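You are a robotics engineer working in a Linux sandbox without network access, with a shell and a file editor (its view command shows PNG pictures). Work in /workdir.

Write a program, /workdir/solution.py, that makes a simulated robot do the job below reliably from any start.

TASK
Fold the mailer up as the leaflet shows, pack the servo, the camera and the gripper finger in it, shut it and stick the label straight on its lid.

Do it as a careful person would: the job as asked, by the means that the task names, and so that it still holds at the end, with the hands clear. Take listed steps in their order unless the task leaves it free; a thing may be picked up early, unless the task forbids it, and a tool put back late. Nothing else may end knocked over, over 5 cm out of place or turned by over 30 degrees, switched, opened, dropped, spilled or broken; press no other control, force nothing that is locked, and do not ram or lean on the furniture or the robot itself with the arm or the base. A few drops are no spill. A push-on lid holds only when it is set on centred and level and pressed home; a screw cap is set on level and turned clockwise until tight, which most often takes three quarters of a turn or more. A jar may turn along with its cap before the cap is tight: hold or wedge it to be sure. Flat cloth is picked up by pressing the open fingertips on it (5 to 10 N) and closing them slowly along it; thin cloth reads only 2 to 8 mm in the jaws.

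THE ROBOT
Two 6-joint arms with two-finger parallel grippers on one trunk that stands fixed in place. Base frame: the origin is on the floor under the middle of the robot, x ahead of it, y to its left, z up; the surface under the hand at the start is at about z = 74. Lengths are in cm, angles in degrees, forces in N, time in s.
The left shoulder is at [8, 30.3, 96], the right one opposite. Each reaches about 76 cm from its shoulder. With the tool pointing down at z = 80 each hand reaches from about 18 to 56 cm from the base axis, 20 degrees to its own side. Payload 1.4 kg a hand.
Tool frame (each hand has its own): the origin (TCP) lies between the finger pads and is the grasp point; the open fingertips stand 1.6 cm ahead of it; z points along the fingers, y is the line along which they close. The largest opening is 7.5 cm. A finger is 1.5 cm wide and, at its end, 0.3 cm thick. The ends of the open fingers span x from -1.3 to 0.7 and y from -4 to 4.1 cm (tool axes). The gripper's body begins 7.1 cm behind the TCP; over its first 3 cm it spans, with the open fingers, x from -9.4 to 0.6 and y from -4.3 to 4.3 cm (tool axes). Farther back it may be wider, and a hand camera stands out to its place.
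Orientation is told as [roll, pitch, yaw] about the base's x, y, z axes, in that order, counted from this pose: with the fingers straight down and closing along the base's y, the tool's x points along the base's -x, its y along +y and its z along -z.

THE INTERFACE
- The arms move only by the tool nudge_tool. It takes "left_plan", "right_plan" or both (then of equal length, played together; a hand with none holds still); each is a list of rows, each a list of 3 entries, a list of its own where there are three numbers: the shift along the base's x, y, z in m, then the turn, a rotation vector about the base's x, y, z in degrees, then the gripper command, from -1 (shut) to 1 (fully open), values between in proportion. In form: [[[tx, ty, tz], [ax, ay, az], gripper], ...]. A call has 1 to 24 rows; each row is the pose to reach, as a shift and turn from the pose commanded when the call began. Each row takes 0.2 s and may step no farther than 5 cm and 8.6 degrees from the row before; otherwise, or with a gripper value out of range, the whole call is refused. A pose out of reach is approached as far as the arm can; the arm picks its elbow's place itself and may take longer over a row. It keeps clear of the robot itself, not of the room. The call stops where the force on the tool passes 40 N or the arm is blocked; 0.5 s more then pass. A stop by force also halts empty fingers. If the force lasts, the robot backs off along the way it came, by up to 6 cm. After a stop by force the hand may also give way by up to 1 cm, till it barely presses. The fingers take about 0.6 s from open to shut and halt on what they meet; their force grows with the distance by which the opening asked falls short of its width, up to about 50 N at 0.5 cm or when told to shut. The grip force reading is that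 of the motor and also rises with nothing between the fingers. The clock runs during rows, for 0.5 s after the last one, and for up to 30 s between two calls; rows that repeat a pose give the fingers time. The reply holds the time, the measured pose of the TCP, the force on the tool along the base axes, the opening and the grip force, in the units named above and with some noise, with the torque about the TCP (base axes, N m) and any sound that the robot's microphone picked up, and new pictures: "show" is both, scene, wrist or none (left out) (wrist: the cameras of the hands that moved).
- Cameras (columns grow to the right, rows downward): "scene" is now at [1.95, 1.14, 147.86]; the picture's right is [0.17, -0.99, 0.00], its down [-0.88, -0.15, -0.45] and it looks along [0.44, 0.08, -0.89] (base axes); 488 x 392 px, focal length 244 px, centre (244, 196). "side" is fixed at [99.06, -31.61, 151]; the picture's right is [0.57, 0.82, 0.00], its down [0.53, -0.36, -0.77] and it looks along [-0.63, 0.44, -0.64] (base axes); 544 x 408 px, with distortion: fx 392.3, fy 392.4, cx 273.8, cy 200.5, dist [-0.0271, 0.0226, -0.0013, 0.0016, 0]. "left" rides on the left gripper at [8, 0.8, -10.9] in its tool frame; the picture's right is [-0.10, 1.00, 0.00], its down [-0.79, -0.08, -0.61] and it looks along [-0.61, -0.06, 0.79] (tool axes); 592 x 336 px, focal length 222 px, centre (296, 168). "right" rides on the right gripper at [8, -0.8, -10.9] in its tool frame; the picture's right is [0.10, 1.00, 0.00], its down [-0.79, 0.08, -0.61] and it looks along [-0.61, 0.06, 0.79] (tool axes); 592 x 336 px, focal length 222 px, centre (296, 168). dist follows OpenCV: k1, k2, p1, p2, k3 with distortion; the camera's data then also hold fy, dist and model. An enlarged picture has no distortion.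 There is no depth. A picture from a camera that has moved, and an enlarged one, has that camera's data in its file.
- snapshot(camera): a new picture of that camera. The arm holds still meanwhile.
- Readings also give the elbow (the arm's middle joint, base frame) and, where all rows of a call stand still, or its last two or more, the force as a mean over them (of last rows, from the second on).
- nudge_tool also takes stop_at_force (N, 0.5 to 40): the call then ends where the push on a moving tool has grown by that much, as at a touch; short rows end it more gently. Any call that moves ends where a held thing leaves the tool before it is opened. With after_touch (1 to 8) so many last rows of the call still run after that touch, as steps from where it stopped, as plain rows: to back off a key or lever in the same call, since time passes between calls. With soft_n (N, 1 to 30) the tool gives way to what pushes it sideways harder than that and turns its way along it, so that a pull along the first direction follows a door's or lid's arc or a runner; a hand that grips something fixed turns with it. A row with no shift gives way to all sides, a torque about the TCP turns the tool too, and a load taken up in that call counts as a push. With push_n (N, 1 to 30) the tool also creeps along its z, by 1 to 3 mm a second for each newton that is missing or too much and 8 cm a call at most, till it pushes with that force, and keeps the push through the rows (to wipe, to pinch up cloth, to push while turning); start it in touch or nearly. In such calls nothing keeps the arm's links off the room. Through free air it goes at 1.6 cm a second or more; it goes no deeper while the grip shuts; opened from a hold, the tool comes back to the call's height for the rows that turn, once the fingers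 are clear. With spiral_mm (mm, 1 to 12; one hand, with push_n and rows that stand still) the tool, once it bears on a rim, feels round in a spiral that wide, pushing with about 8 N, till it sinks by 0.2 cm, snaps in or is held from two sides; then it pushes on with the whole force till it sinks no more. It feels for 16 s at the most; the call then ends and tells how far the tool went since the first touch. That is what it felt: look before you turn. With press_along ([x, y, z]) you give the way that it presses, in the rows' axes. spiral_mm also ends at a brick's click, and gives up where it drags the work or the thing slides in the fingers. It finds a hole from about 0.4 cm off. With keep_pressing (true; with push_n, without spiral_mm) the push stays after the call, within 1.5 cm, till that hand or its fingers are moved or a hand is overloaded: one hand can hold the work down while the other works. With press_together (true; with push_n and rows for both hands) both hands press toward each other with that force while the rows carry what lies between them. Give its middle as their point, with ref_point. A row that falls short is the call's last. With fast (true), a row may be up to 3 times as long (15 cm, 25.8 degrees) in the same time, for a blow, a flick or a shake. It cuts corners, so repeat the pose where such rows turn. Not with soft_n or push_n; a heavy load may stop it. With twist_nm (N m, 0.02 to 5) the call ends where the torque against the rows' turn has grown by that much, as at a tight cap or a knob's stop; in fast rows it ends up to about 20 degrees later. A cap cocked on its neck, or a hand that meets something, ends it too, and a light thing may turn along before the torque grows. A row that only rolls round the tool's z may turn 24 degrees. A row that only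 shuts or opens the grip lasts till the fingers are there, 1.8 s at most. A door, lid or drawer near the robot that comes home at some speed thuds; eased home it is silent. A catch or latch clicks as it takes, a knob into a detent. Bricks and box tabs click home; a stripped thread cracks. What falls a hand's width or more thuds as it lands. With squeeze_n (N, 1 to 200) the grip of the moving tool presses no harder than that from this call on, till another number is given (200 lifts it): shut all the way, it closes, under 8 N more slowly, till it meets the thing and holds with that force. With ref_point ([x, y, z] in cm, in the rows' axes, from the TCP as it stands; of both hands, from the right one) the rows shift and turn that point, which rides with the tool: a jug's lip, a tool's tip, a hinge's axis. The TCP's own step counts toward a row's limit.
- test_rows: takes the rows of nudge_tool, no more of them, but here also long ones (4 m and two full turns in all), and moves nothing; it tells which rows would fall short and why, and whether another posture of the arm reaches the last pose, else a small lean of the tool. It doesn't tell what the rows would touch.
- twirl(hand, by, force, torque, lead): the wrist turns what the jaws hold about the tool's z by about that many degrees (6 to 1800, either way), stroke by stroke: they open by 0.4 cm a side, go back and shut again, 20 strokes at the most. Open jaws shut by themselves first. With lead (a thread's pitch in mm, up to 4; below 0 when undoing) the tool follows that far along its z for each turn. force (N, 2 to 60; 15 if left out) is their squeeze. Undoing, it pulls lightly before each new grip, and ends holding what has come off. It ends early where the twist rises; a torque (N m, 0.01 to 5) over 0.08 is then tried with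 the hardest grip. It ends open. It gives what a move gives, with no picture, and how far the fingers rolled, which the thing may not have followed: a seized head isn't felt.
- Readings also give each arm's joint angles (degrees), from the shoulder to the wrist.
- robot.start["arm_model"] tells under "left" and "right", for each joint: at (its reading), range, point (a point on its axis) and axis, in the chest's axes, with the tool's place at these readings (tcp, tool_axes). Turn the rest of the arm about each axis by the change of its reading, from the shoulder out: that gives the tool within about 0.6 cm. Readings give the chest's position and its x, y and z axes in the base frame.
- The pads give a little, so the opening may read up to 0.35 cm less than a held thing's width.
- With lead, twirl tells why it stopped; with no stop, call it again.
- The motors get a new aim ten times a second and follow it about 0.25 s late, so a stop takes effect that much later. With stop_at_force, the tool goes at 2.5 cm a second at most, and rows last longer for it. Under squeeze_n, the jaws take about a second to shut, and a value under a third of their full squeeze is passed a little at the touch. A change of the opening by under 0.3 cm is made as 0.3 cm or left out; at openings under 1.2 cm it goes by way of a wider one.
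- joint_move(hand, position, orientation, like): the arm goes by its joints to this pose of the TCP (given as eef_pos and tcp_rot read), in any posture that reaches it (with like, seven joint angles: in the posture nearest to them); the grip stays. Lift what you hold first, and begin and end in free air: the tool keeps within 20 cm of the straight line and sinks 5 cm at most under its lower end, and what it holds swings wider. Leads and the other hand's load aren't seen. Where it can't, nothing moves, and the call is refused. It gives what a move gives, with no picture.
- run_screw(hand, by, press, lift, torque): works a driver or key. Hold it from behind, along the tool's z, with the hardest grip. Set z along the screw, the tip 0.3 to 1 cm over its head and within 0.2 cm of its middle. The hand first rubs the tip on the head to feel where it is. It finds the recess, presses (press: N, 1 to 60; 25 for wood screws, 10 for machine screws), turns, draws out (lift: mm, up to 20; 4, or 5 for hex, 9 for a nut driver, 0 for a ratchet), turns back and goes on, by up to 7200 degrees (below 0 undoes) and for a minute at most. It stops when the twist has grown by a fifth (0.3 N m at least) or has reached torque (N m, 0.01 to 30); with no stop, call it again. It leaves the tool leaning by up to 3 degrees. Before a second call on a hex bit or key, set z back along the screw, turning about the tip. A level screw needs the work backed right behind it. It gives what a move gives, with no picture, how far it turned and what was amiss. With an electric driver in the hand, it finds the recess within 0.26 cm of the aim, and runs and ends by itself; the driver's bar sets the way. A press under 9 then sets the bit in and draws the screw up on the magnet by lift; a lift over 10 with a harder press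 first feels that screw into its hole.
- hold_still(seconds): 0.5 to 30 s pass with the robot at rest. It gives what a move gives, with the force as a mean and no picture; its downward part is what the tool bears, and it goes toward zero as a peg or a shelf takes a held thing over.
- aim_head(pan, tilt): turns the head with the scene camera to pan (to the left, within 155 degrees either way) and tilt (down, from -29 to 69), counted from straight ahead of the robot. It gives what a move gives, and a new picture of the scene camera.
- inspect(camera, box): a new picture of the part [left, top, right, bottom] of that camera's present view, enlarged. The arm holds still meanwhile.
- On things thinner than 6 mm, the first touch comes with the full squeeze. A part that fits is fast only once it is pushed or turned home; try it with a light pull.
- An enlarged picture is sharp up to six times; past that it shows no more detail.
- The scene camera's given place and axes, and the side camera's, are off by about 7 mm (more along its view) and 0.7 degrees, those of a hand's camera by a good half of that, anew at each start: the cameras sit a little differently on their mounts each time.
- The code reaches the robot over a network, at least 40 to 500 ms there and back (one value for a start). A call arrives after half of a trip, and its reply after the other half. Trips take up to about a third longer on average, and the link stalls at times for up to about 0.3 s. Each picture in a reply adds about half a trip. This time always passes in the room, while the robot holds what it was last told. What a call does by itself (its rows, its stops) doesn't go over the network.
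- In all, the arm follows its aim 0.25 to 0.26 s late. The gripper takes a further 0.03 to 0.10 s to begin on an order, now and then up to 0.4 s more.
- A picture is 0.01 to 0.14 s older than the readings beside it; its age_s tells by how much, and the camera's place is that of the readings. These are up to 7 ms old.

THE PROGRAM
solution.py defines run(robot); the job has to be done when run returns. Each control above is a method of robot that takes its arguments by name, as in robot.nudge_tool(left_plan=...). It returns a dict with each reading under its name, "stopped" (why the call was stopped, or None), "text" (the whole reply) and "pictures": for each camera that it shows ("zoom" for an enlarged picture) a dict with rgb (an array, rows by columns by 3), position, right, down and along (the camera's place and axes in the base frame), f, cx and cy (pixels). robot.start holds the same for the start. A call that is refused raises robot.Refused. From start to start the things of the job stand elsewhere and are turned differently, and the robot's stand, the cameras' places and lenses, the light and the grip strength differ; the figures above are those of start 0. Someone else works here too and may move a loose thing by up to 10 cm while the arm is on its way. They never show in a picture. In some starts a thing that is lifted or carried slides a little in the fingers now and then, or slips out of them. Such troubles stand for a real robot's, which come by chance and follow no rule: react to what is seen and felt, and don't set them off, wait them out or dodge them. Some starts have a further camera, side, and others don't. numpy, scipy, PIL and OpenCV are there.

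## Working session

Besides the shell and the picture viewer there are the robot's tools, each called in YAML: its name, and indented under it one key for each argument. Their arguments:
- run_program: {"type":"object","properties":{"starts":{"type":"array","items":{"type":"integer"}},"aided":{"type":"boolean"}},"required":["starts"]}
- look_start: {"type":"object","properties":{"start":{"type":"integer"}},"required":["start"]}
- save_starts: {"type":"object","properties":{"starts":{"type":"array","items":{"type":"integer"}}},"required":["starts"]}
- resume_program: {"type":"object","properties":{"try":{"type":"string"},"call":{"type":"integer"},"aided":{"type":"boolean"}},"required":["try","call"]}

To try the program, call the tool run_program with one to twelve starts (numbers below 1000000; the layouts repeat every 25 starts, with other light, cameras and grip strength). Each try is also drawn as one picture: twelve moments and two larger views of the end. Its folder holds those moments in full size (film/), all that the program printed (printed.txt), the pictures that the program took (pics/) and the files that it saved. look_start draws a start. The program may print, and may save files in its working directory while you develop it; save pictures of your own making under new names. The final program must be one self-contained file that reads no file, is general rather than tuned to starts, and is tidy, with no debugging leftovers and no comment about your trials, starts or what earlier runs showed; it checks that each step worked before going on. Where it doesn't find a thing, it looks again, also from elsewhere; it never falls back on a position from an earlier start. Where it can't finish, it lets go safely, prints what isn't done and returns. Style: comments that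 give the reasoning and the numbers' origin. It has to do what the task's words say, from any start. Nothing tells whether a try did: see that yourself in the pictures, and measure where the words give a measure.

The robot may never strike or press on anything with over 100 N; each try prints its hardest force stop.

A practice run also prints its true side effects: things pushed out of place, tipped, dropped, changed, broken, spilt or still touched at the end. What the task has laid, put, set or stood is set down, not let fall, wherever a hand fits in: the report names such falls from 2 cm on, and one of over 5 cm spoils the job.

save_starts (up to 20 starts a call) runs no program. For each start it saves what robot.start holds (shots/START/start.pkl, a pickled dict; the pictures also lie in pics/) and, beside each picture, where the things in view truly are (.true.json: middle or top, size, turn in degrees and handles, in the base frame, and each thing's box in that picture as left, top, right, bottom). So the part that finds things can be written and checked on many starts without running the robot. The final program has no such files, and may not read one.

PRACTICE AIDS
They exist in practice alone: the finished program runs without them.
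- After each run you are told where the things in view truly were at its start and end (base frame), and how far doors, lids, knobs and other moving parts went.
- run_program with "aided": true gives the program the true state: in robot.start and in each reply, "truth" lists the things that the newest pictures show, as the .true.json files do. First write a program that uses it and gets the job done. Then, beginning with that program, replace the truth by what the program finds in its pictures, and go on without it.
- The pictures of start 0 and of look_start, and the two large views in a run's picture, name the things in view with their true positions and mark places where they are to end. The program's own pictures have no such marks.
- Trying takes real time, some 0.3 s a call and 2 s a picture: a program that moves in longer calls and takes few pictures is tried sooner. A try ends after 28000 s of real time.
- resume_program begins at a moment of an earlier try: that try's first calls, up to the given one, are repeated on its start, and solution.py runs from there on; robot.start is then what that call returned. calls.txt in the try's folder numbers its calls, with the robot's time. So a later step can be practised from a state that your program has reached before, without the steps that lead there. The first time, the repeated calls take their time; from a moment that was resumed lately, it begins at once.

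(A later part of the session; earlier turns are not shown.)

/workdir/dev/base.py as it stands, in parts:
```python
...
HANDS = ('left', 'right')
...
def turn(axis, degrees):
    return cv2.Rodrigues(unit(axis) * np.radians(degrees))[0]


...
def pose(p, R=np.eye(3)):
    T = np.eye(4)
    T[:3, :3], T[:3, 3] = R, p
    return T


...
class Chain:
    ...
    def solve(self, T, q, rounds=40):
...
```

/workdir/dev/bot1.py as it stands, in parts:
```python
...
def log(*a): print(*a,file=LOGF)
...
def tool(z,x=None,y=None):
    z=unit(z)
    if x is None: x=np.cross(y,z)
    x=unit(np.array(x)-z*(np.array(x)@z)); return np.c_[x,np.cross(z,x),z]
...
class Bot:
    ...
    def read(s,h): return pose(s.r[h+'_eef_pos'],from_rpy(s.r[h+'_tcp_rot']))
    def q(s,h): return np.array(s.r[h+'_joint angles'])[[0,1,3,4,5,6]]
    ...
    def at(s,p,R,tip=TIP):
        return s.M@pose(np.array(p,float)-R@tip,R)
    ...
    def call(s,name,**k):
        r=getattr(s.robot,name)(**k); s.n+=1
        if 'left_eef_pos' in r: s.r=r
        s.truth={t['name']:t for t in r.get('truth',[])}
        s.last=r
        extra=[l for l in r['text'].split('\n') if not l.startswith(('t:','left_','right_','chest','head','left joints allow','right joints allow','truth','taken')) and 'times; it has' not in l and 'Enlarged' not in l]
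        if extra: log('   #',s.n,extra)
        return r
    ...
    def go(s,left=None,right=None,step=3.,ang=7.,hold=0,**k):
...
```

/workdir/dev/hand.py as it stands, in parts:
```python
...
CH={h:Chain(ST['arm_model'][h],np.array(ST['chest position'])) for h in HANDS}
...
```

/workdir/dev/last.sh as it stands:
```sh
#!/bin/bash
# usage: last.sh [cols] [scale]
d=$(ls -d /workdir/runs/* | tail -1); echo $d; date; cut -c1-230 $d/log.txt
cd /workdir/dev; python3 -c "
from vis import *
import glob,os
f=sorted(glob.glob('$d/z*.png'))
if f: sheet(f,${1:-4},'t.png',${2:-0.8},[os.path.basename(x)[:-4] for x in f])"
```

run_program:
  starts: [9]
  aided: true

```text
start 9: the program ran to its end; ended at 30 s after 23 calls; force stops 0; side effects: none; picture: runs/025_start9/film.png
truly, at the start (base frame, cm): mailer middle [41.5, -2.2, 74.1], turned -100.0 degrees; servo middle [28.5, 40.4, 74.9], turned 28.0 degrees; mailer inside top [41.9, -2.3, 74.3], turned -100.0 degrees; camera middle [27.8, 25.1, 74.9], turned 112.0 degrees; gripper finger middle [45.3, 44.8, 74.9], turned 16.0 degrees; label middle [33.0, -38.2, 81.5], turned -105.0 degrees; mailer left front ear middle [34.4, 11.6, 74.1], turned to -0.0 degrees (shut 90.0, open 0.0); label feeder middle [37.1, -39.3, 77.7], turned -105.0 degrees; mailer left inner wall middle [45.2, 18.1, 74.1], turned to 0.0 degrees (shut 90.0, open 0.0); mailer left wall top middle [44.5, 14.5, 74.1], turned to 0.0 degrees (shut 90.0, open 0.0); mailer left outer wall middle [43.9, 10.8, 74.1], turned to 0.0 degrees (shut 90.0, open 0.0); mailer front wall middle [32.1, -0.5, 74.1], turned to 0.0 degrees (shut 90.0, open 0.0); mailer left back ear middle [53.0, 8.2, 74.1], turned to 0.0 degrees (shut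 90.0, open 0.0); mailer right inner wall middle [37.8, -22.5, 74.1], turned to 0.0 degrees (shut 90.0, open 0.0); mailer right wall top middle [38.5, -18.9, 74.1], turned to 0.0 degrees (shut 90.0, open 0.0); mailer back wall middle [50.9, -3.9, 74.1], turned to -0.0 degrees (shut 90.0, open 0.0)
truly, at the end (base frame, cm): mailer middle [41.0, -4.8, 74.1], turned -100.0 degrees; servo middle [28.5, 40.4, 74.9], turned 28.0 degrees; mailer inside top [41.4, -4.9, 74.3], turned -100.0 degrees; camera middle [27.8, 25.1, 74.9], turned 112.0 degrees; gripper finger middle [45.3, 44.8, 74.9], turned 16.0 degrees; label middle [33.0, -38.2, 81.5], turned -105.0 degrees; mailer right inner wall middle [37.6, -23.6, 77.0], turned to 56.3 degrees (shut 90.0, open 0.0); mailer left inner wall middle [44.7, 15.3, 75.4], turned to 21.4 degrees (shut 90.0, open 0.0); mailer right wall top middle [38.0, -21.5, 74.2], turned to 1.1 degrees (shut 90.0, open 0.0); mailer right outer wall middle [38.7, -17.8, 74.2], turned to 0.0 degrees (shut 90.0, open 0.0); mailer left wall top middle [44.1, 11.9, 74.2], turned to -0.4 degrees (shut 90.0, open 0.0); mailer right front ear middle [29.6, -15.2, 74.2], turned to 0.1 degrees (shut 90.0, open 0.0); mailer left outer wall middle [43.4, 8.2, 74.2], turned to 0.0 degrees (shut 90.0, open 0.0); mailer right back ear middle [48.1, -18.5, 74.2], turned to 0.1 degrees (shut 90.0, open 0.0); label feeder middle [37.1, -39.3, 77.7], turned -105.0 degrees; mailer left front ear middle [33.9, 8.9, 74.2], turned to 0.1 degrees (shut 90.0, open 0.0)
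truly, parts that move: mailer left front ear turns from 90 (shut) to 0 (open) degrees: -0 at the start, -0 to 0.1 on the way, 0.1 at the end; mailer left inner wall turns from 90 (shut) to 0 (open) degrees: 0 at the start, 0 to 49.2 on the way, 21.4 at the end; mailer left wall top turns from 90 (shut) to 0 (open) degrees: 0 at the start, -0.4 to 14.1 on the way, -0.4 at the end; mailer left outer wall turns from 90 (shut) to 0 (open) degrees: 0 at the start, -0.1 to 2.4 on the way, 0 at the end; mailer front wall turns from 90 (shut) to 0 (open) degrees: 0 at the start, 0 to 0 on the way, 0 at the end; mailer left back ear turns from 90 (shut) to 0 (open) degrees: 0 at the start, 0 to 0.1 on the way, 0.1 at the end; mailer right inner wall turns from 90 (shut) to 0 (open) degrees: 0 at the start, 0 to 109.1 on the way, 56.3 at the end; mailer right wall top turns from 90 (shut) to 0 (open) degrees: 0 at the start, 0 to 14.5 on the way, 1.1 at the end
```

```bash
cd /workdir/dev; ./last.sh 2 1
```

```text
/workdir/runs/025_start9
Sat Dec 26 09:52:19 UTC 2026
3 down l t 5.8 tip [-25.33   0.08  -0.05] F [-0.5  0.2  0. ] gap 2.0  M=[41.5, -2.2, 74.1],-100.0,0
3 down r t 5.8 tip [25.42  0.24 -0.09] F [ 0.3 -0.9  1.1] gap 2.0  M=[41.5, -2.2, 74.1],-100.0,0
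5 push l t 10.5 tip [-23.45  -0.03  -0.16] F [-10.5   0.1   1.2] gap 2.1  M=[41.6, -1.9, 74.1],-100.0,0
5 push r t 10.5 tip [23.48  0.01 -0.14] F [ 9.7 -0.9  1.1] gap 2.09  M=[41.6, -1.9, 74.1],-100.0,0
6 arc5 l t 12.0 tip [-23.45  -0.26  -0.04] F [-10.1   0.   -1.3] gap 2.1  M=[41.5, -1.9, 74.2],-100.0,0
6 arc5 r t 12.0 tip [23.46 -0.    0.03] F [10.7  1.8 -1.3] gap 2.1  M=[41.5, -1.9, 74.2],-100.0,0
7 arc10 l t 13.1 tip [-23.43  -0.34   0.26] F [-9.9  3.1 -1. ] gap 2.1 Lo=1.4 Ro=2.2 M=[41.5, -1.9, 74.2],-100.0,0
7 arc10 r t 13.1 tip [23.49 -0.05  0.52] F [10.3  0.4 -1.4] gap 2.1 Lo=1.4 Ro=2.2 M=[41.5, -1.9, 74.2],-100.0,0
8 arc15 l t 14.2 tip [-23.4   -0.36   0.66] F [-9.9  0.1  0.5] gap 2.09 Lo=2.4 Lt=0.8 Li=0.6 Rt=4.6 Ri=4.6 M=[41.5, -1.9, 74.2],-100.0,0
8 arc15 r t 14.2 tip [23.42 -0.07  1.06] F [ 9.4  0.3 -1.5] gap 2.09 Lo=2.4 Lt=0.8 Li=0.6 Rt=4.6 Ri=4.6 M=[41.5, -1.9, 74.2],-100.0,0
9 arc20 l t 15.2 tip [-23.27  -0.34   1.35] F [-10.2   0.4   0.9] gap 2.09 Lt=6.1 Li=6.3 Rt=8 Ri=8.4 M=[41.5, -1.9, 74.1],-100.0,0
9 arc20 r t 15.2 tip [23.23 -0.04  1.87] F [10.7 -0.2 -0.1] gap 2.1 Lt=6.1 Li=6.3 Rt=8 Ri=8.4 M=[41.5, -1.9, 74.1],-100.0,0
10 arc25 l t 16.3 tip [-23.14  -0.31   1.93] F [-11.6   0.2   1.2] gap 2.1 Lt=8.5 Li=9 Rt=9.9 Ri=10.5 M=[41.5, -1.9, 74.1],-100.0,0
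10 arc25 r t 16.3 tip [23.08 -0.06  2.3 ] F [11.5  0.   1.5] gap 2.1 Lt=8.5 Li=9 Rt=9.9 Ri=10.5 M=[41.5, -1.9, 74.1],-100.0,0
11 arc30 l t 17.4 tip [-22.95  -0.31   2.51] F [-11.5   0.5   1.6] gap 2.1 Lt=10.9 Li=11.5 Rt=12.8 Ri=13.4 M=[41.5, -1.9, 74.1],-100.0,0
11 arc30 r t 17.4 tip [22.82 -0.04  2.96] F [10.8 -0.9  2.4] gap 2.09 Lt=10.9 Li=11.5 Rt=12.8 Ri=13.4 M=[41.5, -1.9, 74.1],-100.0,0
12 arc35 l t 18.2 tip [-22.75  -0.3    2.97] F [-11.1  -0.9   2.8] gap 2.09 Lt=13.1 Li=13.8 Rt=14.5 Ri=17.4 M=[41.5, -1.9, 74.1],-100.0,0
12 arc35 r t 18.2 tip [22.52 -0.04  3.51] F [10.1 -0.6  2.9] gap 2.08 Lt=13.1 Li=13.8 Rt=14.5 Ri=17.4 M=[41.5, -1.9, 74.1],-100.0,0
13 arc40 l t 19.1 tip [-22.58  -0.31   3.29] F [-10.4   0.1   2.3] gap 2.1 Lt=14.1 Li=15.6 Rt=14.5 Ri=22.1 M=[41.5, -1.9, 74.1],-100.0,0
13 arc40 r t 19.1 tip [22.21 -0.04  3.99] F [ 9.8 -0.5  4.6] gap 2.09 Lt=14.1 Li=15.6 Rt=14.5 Ri=22.1 M=[41.5, -1.9, 74.1],-100.0,0
14 arc50 l t 20.2 tip [-22.14  -0.29   4.  ] F [-10.6  -0.5   5.6] gap 2.09 Lt=14.1 Li=23.5 Rt=13.2 Ri=32.7 M=[41.5, -1.9, 74.1],-100.0,0
14 arc50 r t 20.2 tip [21.54 -0.04  4.77] F [9.3 1.9 5.4] gap 2.08 Lt=14.1 Li=23.5 Rt=13.2 Ri=32.7 M=[41.5, -1.9, 74.1],-100.0,0
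15 arc60 l t 21.3 tip [-21.78  -0.27   4.49] F [-10.1  -0.3   4.4] gap 2.08 Lt=13.8 Li=29.2 Rt=9.8 Ri=46.7 M=[41.5, -1.9, 74.1],-100.0,0
15 arc60 r t 21.3 tip [20.66 -0.05  5.48] F [7.7 2.  6.3] gap 2.05 Lt=13.8 Li=29.2 Rt=9.8 Ri=46.7 M=[41.5, -1.9, 74.1],-100.0,0
16 arc70 l t 22.1 tip [-21.11  -0.3    5.1 ] F [-7.9 -1.4  6.2] gap 2.07 Lt=10.7 Li=41 Rt=6.1 Ri=59.4 M=[41.5, -1.9, 74.1],-100.0,0
16 arc70 r t 22.1 tip [19.8  -0.01  5.9 ] F [ 6.7 -0.6  9.3] gap 2.05 Lt=10.7 Li=41 Rt=6.1 Ri=59.4 M=[41.5, -1.9, 74.1],-100.0,0
17 arc80 l t 23.0 tip [-20.66  -0.31   5.41] F [-8.1 -0.5  8.7] gap 2.07 Lt=8.7 Li=48.3 Rt=5.7 Ri=74.3 M=[41.5, -1.9, 74.1],-100.0,0
17 arc80 r t 23.0 tip [18.31 -0.02  6.36] F [ 3.3 -0.5  9.3] gap 2.02 Lt=8.7 Li=48.3 Rt=5.7 Ri=74.3 M=[41.5, -1.9, 74.1],-100.0,0
18 arc90 l t 24.1 tip [-18.88  -0.24   5.51] F [-2.8  0.5  4.2] gap 2.04 Lt=8.8 Li=49.2 Rt=8.1 Ri=99.7 M=[41.2, -3.7, 74.2],-100.0,0
18 arc90 r t 24.1 tip [17.05 -0.04  6.31] F [ 0.2 -0.5  5. ] gap 2.0 Lt=8.8 Li=49.2 Rt=8.1 Ri=99.7 M=[41.2, -3.7, 74.2],-100.0,0
19 pic 1 None Lt=6.8 Li=43.2 Rt=9 Ri=109.1 M=[41.0, -4.8, 74.1],-100.0,0
20 back70 l t 26.1 tip [-18.82  -0.41   4.88] F [0.3 1.  0. ] gap 2.0 Li=21.4 Rt=4.8 Ri=102.3 M=[41.0, -4.8, 74.1],-100.0,0
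20 back70 r t 26.1 tip [18.48  0.16  6.35] F [-1.2  0.4  4.4] gap 1.99 Li=21.4 Rt=4.8 Ri=102.3 M=[41.0, -4.8, 74.1],-100.0,0
21 back50 l t 27.3 tip [-20.32  -0.21   4.55] F [0.1 1.8 0. ] gap 2.0 Li=21.4 Rt=0.7 Ri=101.1 M=[41.0, -4.8, 74.2],-100.0,0
21 back50 r t 27.3 tip [19.16  0.2   6.35] F [-1.5  0.6  8.8] gap 1.97 Li=21.4 Rt=0.7 Ri=101.1 M=[41.0, -4.8, 74.2],-100.0,0
22 off l t 29.2 tip [-23.78  -0.43   8.25] F [ 1.1 -0.8 -1.4] gap 2.0 Li=21.4 Rt=1.1 Ri=56.3 M=[41.0, -4.8, 74.1],-100.0,0
22 off r t 29.2 tip [23.82 -0.31  8.58] F [ 0.1 -1.8 -0.8] gap 2.0 Li=21.4 Rt=1.1 Ri=56.3 M=[41.0, -4.8, 74.1],-100.0,0
23 pic 2 None Li=21.4 Rt=1.1 Ri=56.3 M=[41.0, -4.8, 74.1],-100.0,0
```

```bash
cd /workdir/dev; cat > e20.py <<'EOF'
OFFS={'left':np.zeros(6),'right':np.zeros(6)}
SG={'left':-1,'right':1}
def run(robot):
    b=Bot(robot,robot.start,OFFS); b.M=pose([38,0,74.0],turn([0,0,1],-90))
    R0=tool([0,0,-1],x=[0,-1,0])
    b.go(left=b.at([-18,0,14],R0),right=b.at([18,0,14],R0))
    rng=np.random.default_rng(0); data=[]; X={h:np.zeros(6) for h in HANDS}
    for i in range(60):
        sc=[1,0.1,0.3][i%3]; P={}
        for h in HANDS:
            X[h]=np.clip(X[h]+sc*rng.normal(size=6),-1,1); x=X[h]; s=SG[h]
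            R=turn([0,1,0],s*(20+20*x[3]))@turn([1,0,0],15*x[4])@turn([0,0,1],s*(30+50*x[5]))@R0
            P[h]=b.at([s*(16+5*x[0]),6*x[1],15+4*x[2]],R)
        b.go(**P,step=[3,1,2][i%3])
        data.append({h:(b.ch[h].solve(b.cmd[h],b.q(h))[0],b.ch[h].solve(b.read(h),b.q(h))[0],b.q(h),b.r[h+'_ft_force'],b.r[h+'_wrist_torque'],b.cmd[h],b.read(h)) for h in HANDS})
        if i%10==0:
            b.call('hold_still',seconds=1)
            for h in HANDS: log(h,data[-1][h][1]-data[-1][h][0],b.ch[h].solve(b.read(h),b.q(h))[0]-data[-1][h][0])
    pickle.dump(data,open('lag.pkl','wb'))
EOF
cat base.py bot1.py e20.py > ../solution.py
```

```text
(no output)
```

run_program:
  starts: [9,3]
  aided: true

```text
start 9: the program crashed; ended at 28 s after 18 calls; force stops 0; side effects: none; picture: runs/026_start9/film.png
truly, at the start (base frame, cm): mailer middle [41.5, -2.2, 74.1], turned -100.0 degrees; servo middle [28.5, 40.4, 74.9], turned 28.0 degrees; mailer inside top [41.9, -2.3, 74.3], turned -100.0 degrees; camera middle [27.8, 25.1, 74.9], turned 112.0 degrees; gripper finger middle [45.3, 44.8, 74.9], turned 16.0 degrees; label middle [33.0, -38.2, 81.5], turned -105.0 degrees; mailer left front ear middle [34.4, 11.6, 74.1], turned to -0.0 degrees (shut 90.0, open 0.0); label feeder middle [37.1, -39.3, 77.7], turned -105.0 degrees; mailer left inner wall middle [45.2, 18.1, 74.1], turned to 0.0 degrees (shut 90.0, open 0.0); mailer left wall top middle [44.5, 14.5, 74.1], turned to 0.0 degrees (shut 90.0, open 0.0); mailer left outer wall middle [43.9, 10.8, 74.1], turned to 0.0 degrees (shut 90.0, open 0.0); mailer front wall middle [32.1, -0.5, 74.1], turned to 0.0 degrees (shut 90.0, open 0.0); mailer left back ear middle [53.0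, 8.2, 74.1], turned to 0.0 degrees (shut 90.0, open 0.0); mailer right inner wall middle [37.8, -22.5, 74.1], turned to 0.0 degrees (shut 90.0, open 0.0); mailer right wall top middle [38.5, -18.9, 74.1], turned to 0.0 degrees (shut 90.0, open 0.0); mailer back wall middle [50.9, -3.9, 74.1], turned to -0.0 degrees (shut 90.0, open 0.0)
truly, at the end (base frame, cm): mailer middle [41.5, -2.2, 74.1], turned -100.0 degrees; servo middle [28.5, 40.4, 74.9], turned 28.0 degrees; mailer inside top [41.9, -2.3, 74.3], turned -100.0 degrees; camera middle [27.8, 25.1, 74.9], turned 112.0 degrees; gripper finger middle [45.3, 44.8, 74.9], turned 16.0 degrees; label middle [33.0, -38.2, 81.5], turned -105.0 degrees; mailer left front ear middle [34.4, 11.6, 74.1], turned to -0.0 degrees (shut 90.0, open 0.0); mailer left wall top middle [44.5, 14.5, 74.1], turned to 0.0 degrees (shut 90.0, open 0.0); mailer left outer wall middle [43.9, 10.8, 74.1], turned to 0.0 degrees (shut 90.0, open 0.0); mailer left inner wall middle [45.2, 18.1, 74.1], turned to 0.0 degrees (shut 90.0, open 0.0); mailer right outer wall middle [39.1, -15.2, 74.1], turned to 0.0 degrees (shut 90.0, open 0.0); mailer right wall top middle [38.5, -18.9, 74.1], turned to 0.0 degrees (shut 90.0, open 0.0); mailer right inner wall middle [37.8, -22.5, 74.1], turned to 0.0 degrees (shut 90.0, open 0.0); mailer right back ear middle [48.6, -15.9, 74.1], turned to 0.0 degrees (shut 90.0, open 0.0); mailer right front ear middle [30.0, -12.6, 74.1], turned to -0.0 degrees (shut 90.0, open 0.0); mailer front wall middle [32.1, -0.5, 74.1], turned to 0.0 degrees (shut 90.0, open 0.0)
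truly, parts that move: mailer left front ear turns from 90 (shut) to 0 (open) degrees: -0 at the start, -0 to -0 on the way, -0 at the end; mailer left inner wall turns from 90 (shut) to 0 (open) degrees: 0 at the start, 0 to 0 on the way, 0 at the end; mailer left wall top turns from 90 (shut) to 0 (open) degrees: 0 at the start, 0 to 0 on the way, 0 at the end; mailer left outer wall turns from 90 (shut) to 0 (open) degrees: 0 at the start, 0 to 0 on the way, 0 at the end; mailer front wall turns from 90 (shut) to 0 (open) degrees: 0 at the start, 0 to 0 on the way, 0 at the end; mailer left back ear turns from 90 (shut) to 0 (open) degrees: 0 at the start, 0 to 0 on the way, 0 at the end; mailer right inner wall turns from 90 (shut) to 0 (open) degrees: 0 at the start, 0 to 0 on the way, 0 at the end; mailer right wall top turns from 90 (shut) to 0 (open) degrees: 0 at the start, 0 to 0 on the way, 0 at the end
Traceback (most recent call last):
  File "solution.py", line 225, in run
    b.go(**P,step=[3,1,2][i%3])
    ~~~~^^^^^^^^^^^^^^^^^^^^^^^
  File "solution.py", line 143, in go
    paths[h]=[(None if w[0] is None else s.to_read(h,w[0],*w[2:]),w[1]) for w in p]
                                         ~~~~~~~~~^^^^^^^^^^^^^^^
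  File "solution.py", line 119, in to_read
    if e>0.1: raise RuntimeError(f'unreachable {h} {apply(inv(s.M)@T,TIP)} {q} {e:.2f}')
              ^^^^^^^^^^^^^^^^^^^^^^^^^^^^^^^^^^^^^^^^^^^^^^^^^^^^^^^^^^^^^^^^^^^^^^^^^^
RuntimeError: unreachable right [13.57  6.   15.97] [17.23 66.71 19.3  88.   84.28 36.42] 5.35

start 3: the program crashed; ended at 27 s after 18 calls; force stops 0; side effects: none; picture: runs/026_start3/film.png
truly, at the start (base frame, cm): mailer middle [35.7, 3.3, 74.1], turned -99.0 degrees; servo middle [50.4, 47.1, 74.9], turned 143.0 degrees; mailer inside top [36.1, 3.2, 74.3], turned -99.0 degrees; camera middle [39.7, 33.0, 74.9], turned 81.0 degrees; gripper finger middle [39.8, 43.7, 74.9], turned 123.0 degrees; label middle [54.6, -33.5, 81.5], turned -64.0 degrees; mailer left front ear middle [28.3, 16.9, 74.1], turned to -0.0 degrees (shut 90.0, open 0.0); mailer left inner wall middle [38.9, 23.7, 74.1], turned to 0.0 degrees (shut 90.0, open 0.0); mailer left wall top middle [38.4, 20.1, 74.1], turned to 0.0 degrees (shut 90.0, open 0.0); mailer right front ear middle [24.5, -7.3, 74.1], turned to -0.0 degrees (shut 90.0, open 0.0); mailer left outer wall middle [37.8, 16.4, 74.1], turned to 0.0 degrees (shut 90.0, open 0.0); mailer front wall middle [26.3, 4.8, 74.1], turned to 0.0 degrees (shut 90.0, open 0.0); mailer right outer wall middle [33.6, -9.8, 74.1], turned to 0.0 degrees (shut 90.0, open 0.0); mailer right wall top middle [33.0, -13.5, 74.1], turned to 0.0 degrees (shut 90.0, open 0.0); mailer right inner wall middle [32.4, -17.1, 74.1], turned to 0.0 degrees (shut 90.0, open 0.0); mailer left back ear middle [46.9, 13.9, 74.1], turned to 0.0 degrees (shut 90.0, open 0.0)
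truly, at the end (base frame, cm): mailer middle [35.7, 3.3, 74.1], turned -99.0 degrees; servo middle [50.4, 47.1, 74.9], turned 143.0 degrees; mailer inside top [36.1, 3.2, 74.3], turned -99.0 degrees; camera middle [39.7, 33.0, 74.9], turned 81.0 degrees; gripper finger middle [39.8, 43.7, 74.9], turned 123.0 degrees; label middle [54.6, -33.5, 81.5], turned -64.0 degrees; mailer left outer wall middle [37.8, 16.4, 74.1], turned to 0.0 degrees (shut 90.0, open 0.0); mailer left wall top middle [38.4, 20.1, 74.1], turned to 0.0 degrees (shut 90.0, open 0.0); mailer left inner wall middle [38.9, 23.7, 74.1], turned to 0.0 degrees (shut 90.0, open 0.0); mailer left front ear middle [28.3, 16.9, 74.1], turned to -0.0 degrees (shut 90.0, open 0.0); mailer left back ear middle [46.9, 13.9, 74.1], turned to 0.0 degrees (shut 90.0, open 0.0); mailer right back ear middle [43.1, -10.3, 74.1], turned to 0.0 degrees (shut 90.0, open 0.0); mailer right wall top middle [33.0, -13.5, 74.1], turned to 0.0 degrees (shut 90.0, open 0.0); mailer right inner wall middle [32.4, -17.1, 74.1], turned to 0.0 degrees (shut 90.0, open 0.0); mailer right outer wall middle [33.6, -9.8, 74.1], turned to 0.0 degrees (shut 90.0, open 0.0); mailer front wall middle [26.3, 4.8, 74.1], turned to 0.0 degrees (shut 90.0, open 0.0)
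truly, parts that move: mailer left front ear turns from 90 (shut) to 0 (open) degrees: -0 at the start, -0 to -0 on the way, -0 at the end; mailer left inner wall turns from 90 (shut) to 0 (open) degrees: 0 at the start, 0 to 0 on the way, 0 at the end; mailer left wall top turns from 90 (shut) to 0 (open) degrees: 0 at the start, 0 to 0 on the way, 0 at the end; mailer right front ear turns from 90 (shut) to 0 (open) degrees: -0 at the start, -0 to -0 on the way, -0 at the end; mailer left outer wall turns from 90 (shut) to 0 (open) degrees: 0 at the start, 0 to 0 on the way, 0 at the end; mailer front wall turns from 90 (shut) to 0 (open) degrees: 0 at the start, 0 to 0 on the way, 0 at the end; mailer right outer wall turns from 90 (shut) to 0 (open) degrees: 0 at the start, 0 to 0 on the way, 0 at the end; mailer right wall top turns from 90 (shut) to 0 (open) degrees: 0 at the start, 0 to 0 on the way, 0 at the end
Traceback (most recent call last):
  File "solution.py", line 225, in run
    b.go(**P,step=[3,1,2][i%3])
    ~~~~^^^^^^^^^^^^^^^^^^^^^^^
  File "solution.py", line 143, in go
    paths[h]=[(None if w[0] is None else s.to_read(h,w[0],*w[2:]),w[1]) for w in p]
                                         ~~~~~~~~~^^^^^^^^^^^^^^^
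  File "solution.py", line 119, in to_read
    if e>0.1: raise RuntimeError(f'unreachable {h} {apply(inv(s.M)@T,TIP)} {q} {e:.2f}')
              ^^^^^^^^^^^^^^^^^^^^^^^^^^^^^^^^^^^^^^^^^^^^^^^^^^^^^^^^^^^^^^^^^^^^^^^^^^
RuntimeError: unreachable right [13.57  6.   15.97] [17.21 67.87 16.6  88.   84.28 36.41] 6.11
```

```bash
cd /workdir/dev; for d in $(ls -d /workdir/runs/* | tail -2); do cat $d/log.txt; python3 -c "
import pickle,numpy as np
np.set_printoptions(suppress=True,precision=2,linewidth=200)
D=pickle.load(open('$d/lag.pkl','rb'))
for h in ('left','right'):
    C=np.array([d[h][0] for d in D]); Q=np.array([d[h][1] for d in D]); E=(C-Q)[1:]; dQ=np.diff(Q,axis=0); 
    for j in range(6):
        m=np.abs(dQ[:,j])>1.5; A=np.c_[np.sign(dQ[m,j]),np.ones(m.sum())]; x=np.linalg.lstsq(A,E[m,j],rcond=None)[0]
        print(h,j,'fric,bias',x,'res',(E[m,j]-A@x).std().round(2),'small',E[~m,j].std().round(2))
    e=np.array([d[h][5][:3,3]-d[h][6][:3,3] for d in D]); print(e.mean(0),e.std(0),np.abs(e).max(0))
"; done
```

```text
left [ 0.18 -0.4   0.38 -0.3   0.39  0.31] [ 0.15 -0.38  0.37 -0.3   0.39  0.28]
right [ 0.16 -0.67  0.46 -0.1   0.14  0.45] [ 0.18 -0.59  0.22 -0.06  0.21  0.47]
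left [ 0.05 -0.72  0.72 -0.41 -0.28 -0.34] [ 0.1  -0.71  0.69 -0.38 -0.27 -0.39]
right [-0.1  -0.53  0.7  -0.36 -0.15 -0.08] [-0.09 -0.51  0.65 -0.34 -0.15 -0.07]
left [ 0.28 -0.6   0.86 -0.43  0.63  0.45] [ 0.28 -0.58  0.81 -0.4   0.63  0.44]
right [ 0.34 -0.58  0.2  -0.28  0.22  0.63] [ 0.34 -0.55  0.13 -0.24  0.22  0.63]
left [-0.04 -0.62  0.73 -0.45 -0.21 -0.32] [-0.06 -0.66  0.75 -0.49 -0.28 -0.35]
right [-0.18 -0.4   0.64 -0.53 -0.26 -0.31] [-0.21 -0.42  0.66 -0.58 -0.36 -0.32]Traceback (most recent call last):
  File "<string>", line 4, in <module>
    D=pickle.load(open('/workdir/runs/026_start3/lag.pkl','rb'))
                  ~~~~^^^^^^^^^^^^^^^^^^^^^^^^^^^^^^^^^^^^^^^^^
FileNotFoundError: [Errno 2] No such file or directory: '/workdir/runs/026_start3/lag.pkl'
Traceback (most recent call last):
  File "<string>", line 4, in <module>
    D=pickle.load(open('/workdir/runs/026_start9/lag.pkl','rb'))
                  ~~~~^^^^^^^^^^^^^^^^^^^^^^^^^^^^^^^^^^^^^^^^^
FileNotFoundError: [Errno 2] No such file or directory: '/workdir/runs/026_start9/lag.pkl'
```

```bash
cd /workdir/dev; python3 - <<'EOF'
s=open('e20.py').read()
s=s.replace("        b.go(**P,step=[3,1,2][i%3])","        try: b.go(**P,step=[3,1,2][i%3])\n        except RuntimeError: continue").replace("15+4*x[2]","13+3*x[2]").replace("if i%10==0:","if False:").replace("range(60)","range(75)")
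open('e20.py','w').write(s)
EOF
cat base.py bot1.py e20.py > ../solution.py; python3 -c "
from hand import *
print(CH['left'].range,CH['right'].range)"
```

```text
[[-148.  173.]
 [ -88.  118.]
 [   2.  175.]
 [ -88.   88.]
 [   2.  178.]
 [-118.  118.]] [[-148.  173.]
 [ -88.  118.]
 [   2.  175.]
 [ -88.   88.]
 [   2.  178.]
 [-118.  118.]]
```

run_program:
  starts: [9,3]
  aided: true

```text
start 9: the program ran to its end; ended at 101 s after 69 calls; force stops 0; side effects: none; picture: runs/027_start9/film.png
truly, at the start (base frame, cm): mailer middle [41.5, -2.2, 74.1], turned -100.0 degrees; servo middle [28.5, 40.4, 74.9], turned 28.0 degrees; mailer inside top [41.9, -2.3, 74.3], turned -100.0 degrees; camera middle [27.8, 25.1, 74.9], turned 112.0 degrees; gripper finger middle [45.3, 44.8, 74.9], turned 16.0 degrees; label middle [33.0, -38.2, 81.5], turned -105.0 degrees; mailer left front ear middle [34.4, 11.6, 74.1], turned to -0.0 degrees (shut 90.0, open 0.0); label feeder middle [37.1, -39.3, 77.7], turned -105.0 degrees; mailer left inner wall middle [45.2, 18.1, 74.1], turned to 0.0 degrees (shut 90.0, open 0.0); mailer left wall top middle [44.5, 14.5, 74.1], turned to 0.0 degrees (shut 90.0, open 0.0); mailer left outer wall middle [43.9, 10.8, 74.1], turned to 0.0 degrees (shut 90.0, open 0.0); mailer front wall middle [32.1, -0.5, 74.1], turned to 0.0 degrees (shut 90.0, open 0.0); mailer left back ear middle [53.0, 8.2, 74.1], turned to 0.0 degrees (shut 90.0, open 0.0); mailer right inner wall middle [37.8, -22.5, 74.1], turned to 0.0 degrees (shut 90.0, open 0.0); mailer right wall top middle [38.5, -18.9, 74.1], turned to 0.0 degrees (shut 90.0, open 0.0); mailer back wall middle [50.9, -3.9, 74.1], turned to -0.0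 degrees (shut 90.0, open 0.0)
truly, at the end (base frame, cm): mailer middle [41.5, -2.2, 74.1], turned -100.0 degrees; servo middle [28.5, 40.4, 74.9], turned 28.0 degrees; mailer inside top [41.9, -2.3, 74.3], turned -100.0 degrees; camera middle [27.8, 25.1, 74.9], turned 112.0 degrees; gripper finger middle [45.3, 44.8, 74.9], turned 16.0 degrees; label middle [33.0, -38.2, 81.5], turned -105.0 degrees; mailer right outer wall middle [39.1, -15.2, 74.1], turned to 0.0 degrees (shut 90.0, open 0.0); mailer right front ear middle [30.0, -12.6, 74.1], turned to -0.0 degrees (shut 90.0, open 0.0); mailer right wall top middle [38.5, -18.9, 74.1], turned to 0.0 degrees (shut 90.0, open 0.0); mailer left wall top middle [44.5, 14.5, 74.1], turned to 0.0 degrees (shut 90.0, open 0.0); mailer left front ear middle [34.4, 11.6, 74.1], turned to -0.0 degrees (shut 90.0, open 0.0); mailer left inner wall middle [45.2, 18.1, 74.1], turned to 0.0 degrees (shut 90.0, open 0.0); mailer left outer wall middle [43.9, 10.8, 74.1], turned to 0.0 degrees (shut 90.0, open 0.0); mailer right inner wall middle [37.8, -22.5, 74.1], turned to 0.0 degrees (shut 90.0, open 0.0); mailer front wall middle [32.1, -0.5, 74.1], turned to 0.0 degrees (shut 90.0, open 0.0); mailer right back ear middle [48.6, -15.9, 74.1], turned to 0.0 degrees (shut 90.0, open 0.0)
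truly, parts that move: mailer left front ear turns from 90 (shut) to 0 (open) degrees: -0 at the start, -0 to -0 on the way, -0 at the end; mailer left inner wall turns from 90 (shut) to 0 (open) degrees: 0 at the start, 0 to 0 on the way, 0 at the end; mailer left wall top turns from 90 (shut) to 0 (open) degrees: 0 at the start, 0 to 0 on the way, 0 at the end; mailer left outer wall turns from 90 (shut) to 0 (open) degrees: 0 at the start, 0 to 0 on the way, 0 at the end; mailer front wall turns from 90 (shut) to 0 (open) degrees: 0 at the start, 0 to 0 on the way, 0 at the end; mailer left back ear turns from 90 (shut) to 0 (open) degrees: 0 at the start, 0 to 0 on the way, 0 at the end; mailer right inner wall turns from 90 (shut) to 0 (open) degrees: 0 at the start, 0 to 0 on the way, 0 at the end; mailer right wall top turns from 90 (shut) to 0 (open) degrees: 0 at the start, 0 to 0 on the way, 0 at the end

start 3: the program ran to its end; ended at 98 s after 69 calls; force stops 0; side effects: none; picture: runs/027_start3/film.png
truly, at the start (base frame, cm): mailer middle [35.7, 3.3, 74.1], turned -99.0 degrees; servo middle [50.4, 47.1, 74.9], turned 143.0 degrees; mailer inside top [36.1, 3.2, 74.3], turned -99.0 degrees; camera middle [39.7, 33.0, 74.9], turned 81.0 degrees; gripper finger middle [39.8, 43.7, 74.9], turned 123.0 degrees; label middle [54.6, -33.5, 81.5], turned -64.0 degrees; mailer left front ear middle [28.3, 16.9, 74.1], turned to -0.0 degrees (shut 90.0, open 0.0); mailer left inner wall middle [38.9, 23.7, 74.1], turned to 0.0 degrees (shut 90.0, open 0.0); mailer left wall top middle [38.4, 20.1, 74.1], turned to 0.0 degrees (shut 90.0, open 0.0); mailer right front ear middle [24.5, -7.3, 74.1], turned to -0.0 degrees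 (shut 90.0, open 0.0); mailer left outer wall middle [37.8, 16.4, 74.1], turned to 0.0 degrees (shut 90.0, open 0.0); mailer front wall middle [26.3, 4.8, 74.1], turned to 0.0 degrees (shut 90.0, open 0.0); mailer right outer wall middle [33.6, -9.8, 74.1], turned to 0.0 degrees (shut 90.0, open 0.0); mailer right wall top middle [33.0, -13.5, 74.1], turned to 0.0 degrees (shut 90.0, open 0.0); mailer right inner wall middle [32.4, -17.1, 74.1], turned to 0.0 degrees (shut 90.0, open 0.0); mailer left back ear middle [46.9, 13.9, 74.1], turned to 0.0 degrees (shut 90.0, open 0.0)
truly, at the end (base frame, cm): mailer middle [35.7, 3.3, 74.1], turned -99.0 degrees; servo middle [50.4, 47.1, 74.9], turned 143.0 degrees; mailer inside top [36.1, 3.2, 74.3], turned -99.0 degrees; camera middle [39.7, 33.0, 74.9], turned 81.0 degrees; gripper finger middle [39.8, 43.7, 74.9], turned 123.0 degrees; label middle [54.6, -33.5, 81.5], turned -64.0 degrees; mailer right outer wall middle [33.6, -9.8, 74.1], turned to 0.0 degrees (shut 90.0, open 0.0); mailer right wall top middle [33.0, -13.5, 74.1], turned to 0.0 degrees (shut 90.0, open 0.0); mailer right inner wall middle [32.4, -17.1, 74.1], turned to 0.0 degrees (shut 90.0, open 0.0); mailer right back ear middle [43.1, -10.3, 74.1], turned to 0.0 degrees (shut 90.0, open 0.0); mailer left outer wall middle [37.8, 16.4, 74.1], turned to 0.0 degrees (shut 90.0, open 0.0); mailer left wall top middle [38.4, 20.1, 74.1], turned to 0.0 degrees (shut 90.0, open 0.0); mailer left inner wall middle [38.9, 23.7, 74.1], turned to 0.0 degrees (shut 90.0, open 0.0); mailer right front ear middle [24.5, -7.3, 74.1], turned to -0.0 degrees (shut 90.0, open 0.0); mailer left back ear middle [46.9, 13.9, 74.1], turned to 0.0 degrees (shut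 90.0, open 0.0); mailer left front ear middle [28.3, 16.9, 74.1], turned to -0.0 degrees (shut 90.0, open 0.0)
truly, parts that move: mailer left front ear turns from 90 (shut) to 0 (open) degrees: -0 at the start, -0 to -0 on the way, -0 at the end; mailer left inner wall turns from 90 (shut) to 0 (open) degrees: 0 at the start, 0 to 0 on the way, 0 at the end; mailer left wall top turns from 90 (shut) to 0 (open) degrees: 0 at the start, 0 to 0 on the way, 0 at the end; mailer right front ear turns from 90 (shut) to 0 (open) degrees: -0 at the start, -0 to -0 on the way, -0 at the end; mailer left outer wall turns from 90 (shut) to 0 (open) degrees: 0 at the start, 0 to 0 on the way, 0 at the end; mailer front wall turns from 90 (shut) to 0 (open) degrees: 0 at the start, 0 to 0 on the way, 0 at the end; mailer right outer wall turns from 90 (shut) to 0 (open) degrees: 0 at the start, 0 to 0 on the way, 0 at the end; mailer right wall top turns from 90 (shut) to 0 (open) degrees: 0 at the start, 0 to 0 on the way, 0 at the end
```

```bash
cd /workdir/dev; for d in $(ls -d /workdir/runs/* | tail -2); do cat $d/log.txt; python3 -c "
import pickle,numpy as np
np.set_printoptions(suppress=True,precision=2,linewidth=200)
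D=pickle.load(open('$d/lag.pkl','rb'))
for h in ('left','right'):
    C=np.array([d[h][0] for d in D]); Q=np.array([d[h][1] for d in D]); E=(C-Q)[1:]; dQ=np.diff(Q,axis=0); 
    for j in range(6):
        m=np.abs(dQ[:,j])>1.5; A=np.c_[np.sign(dQ[m,j]),np.ones(m.sum())]; x=np.linalg.lstsq(A,E[m,j],rcond=None)[0]
        print(h,j,'fric,bias',x,'res',(E[m,j]-A@x).std().round(2),'small',E[~m,j].std().round(2))
    e=np.array([d[h][5][:3,3]-d[h][6][:3,3] for d in D]); print(e.mean(0),e.std(0),np.abs(e).max(0))
"; done
```

```text
left 0 fric,bias [0.21 0.02] res 0.09 small 0.19
left 1 fric,bias [0.69 0.06] res 0.21 small 0.55
left 2 fric,bias [ 0.42 -0.23] res 0.24 small 0.33
left 3 fric,bias [0.34 0.11] res 0.22 small 0.24
left 4 fric,bias [ 0.37 -0.02] res 0.14 small 0.33
left 5 fric,bias [ 0.35 -0.02] res 0.15 small 0.27
[ 0.07 -0.01  0.03] [0.13 0.11 0.26] [0.47 0.29 0.53]
right 0 fric,bias [ 0.22 -0.05] res 0.1 small 0.25
right 1 fric,bias [ 0.67 -0.1 ] res 0.25 small 0.6
right 2 fric,bias [0.43 0.03] res 0.32 small 0.5
right 3 fric,bias [ 0.24 -0.13] res 0.26 small 0.32
right 4 fric,bias [ 0.41 -0.05] res 0.17 small 0.34
right 5 fric,bias [ 0.37 -0.01] res 0.15 small 0.23
[0.05 0.02 0.04] [0.13 0.13 0.3 ] [0.38 0.47 0.77]
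left 0 fric,bias [0.21 0.02] res 0.14 small 0.27
left 1 fric,bias [0.66 0.06] res 0.23 small 0.52
left 2 fric,bias [ 0.39 -0.29] res 0.35 small 0.41
left 3 fric,bias [0.26 0.14] res 0.28 small 0.27
left 4 fric,bias [ 0.34 -0.07] res 0.14 small 0.32
left 5 fric,bias [0.38 0.05] res 0.18 small 0.26
[ 0.08 -0.02  0.05] [0.14 0.14 0.27] [0.43 0.42 0.53]
right 0 fric,bias [ 0.23 -0.03] res 0.11 small 0.28
right 1 fric,bias [ 0.63 -0.04] res 0.25 small 0.73
right 2 fric,bias [ 0.46 -0.01] res 0.42 small 0.55
right 3 fric,bias [ 0.37 -0.07] res 0.31 small 0.42
right 4 fric,bias [ 0.4  -0.06] res 0.16 small 0.36
right 5 fric,bias [0.35 0.  ] res 0.17 small 0.25
[0.04 0.03 0.06] [0.16 0.15 0.29] [0.45 0.39 0.73]
```

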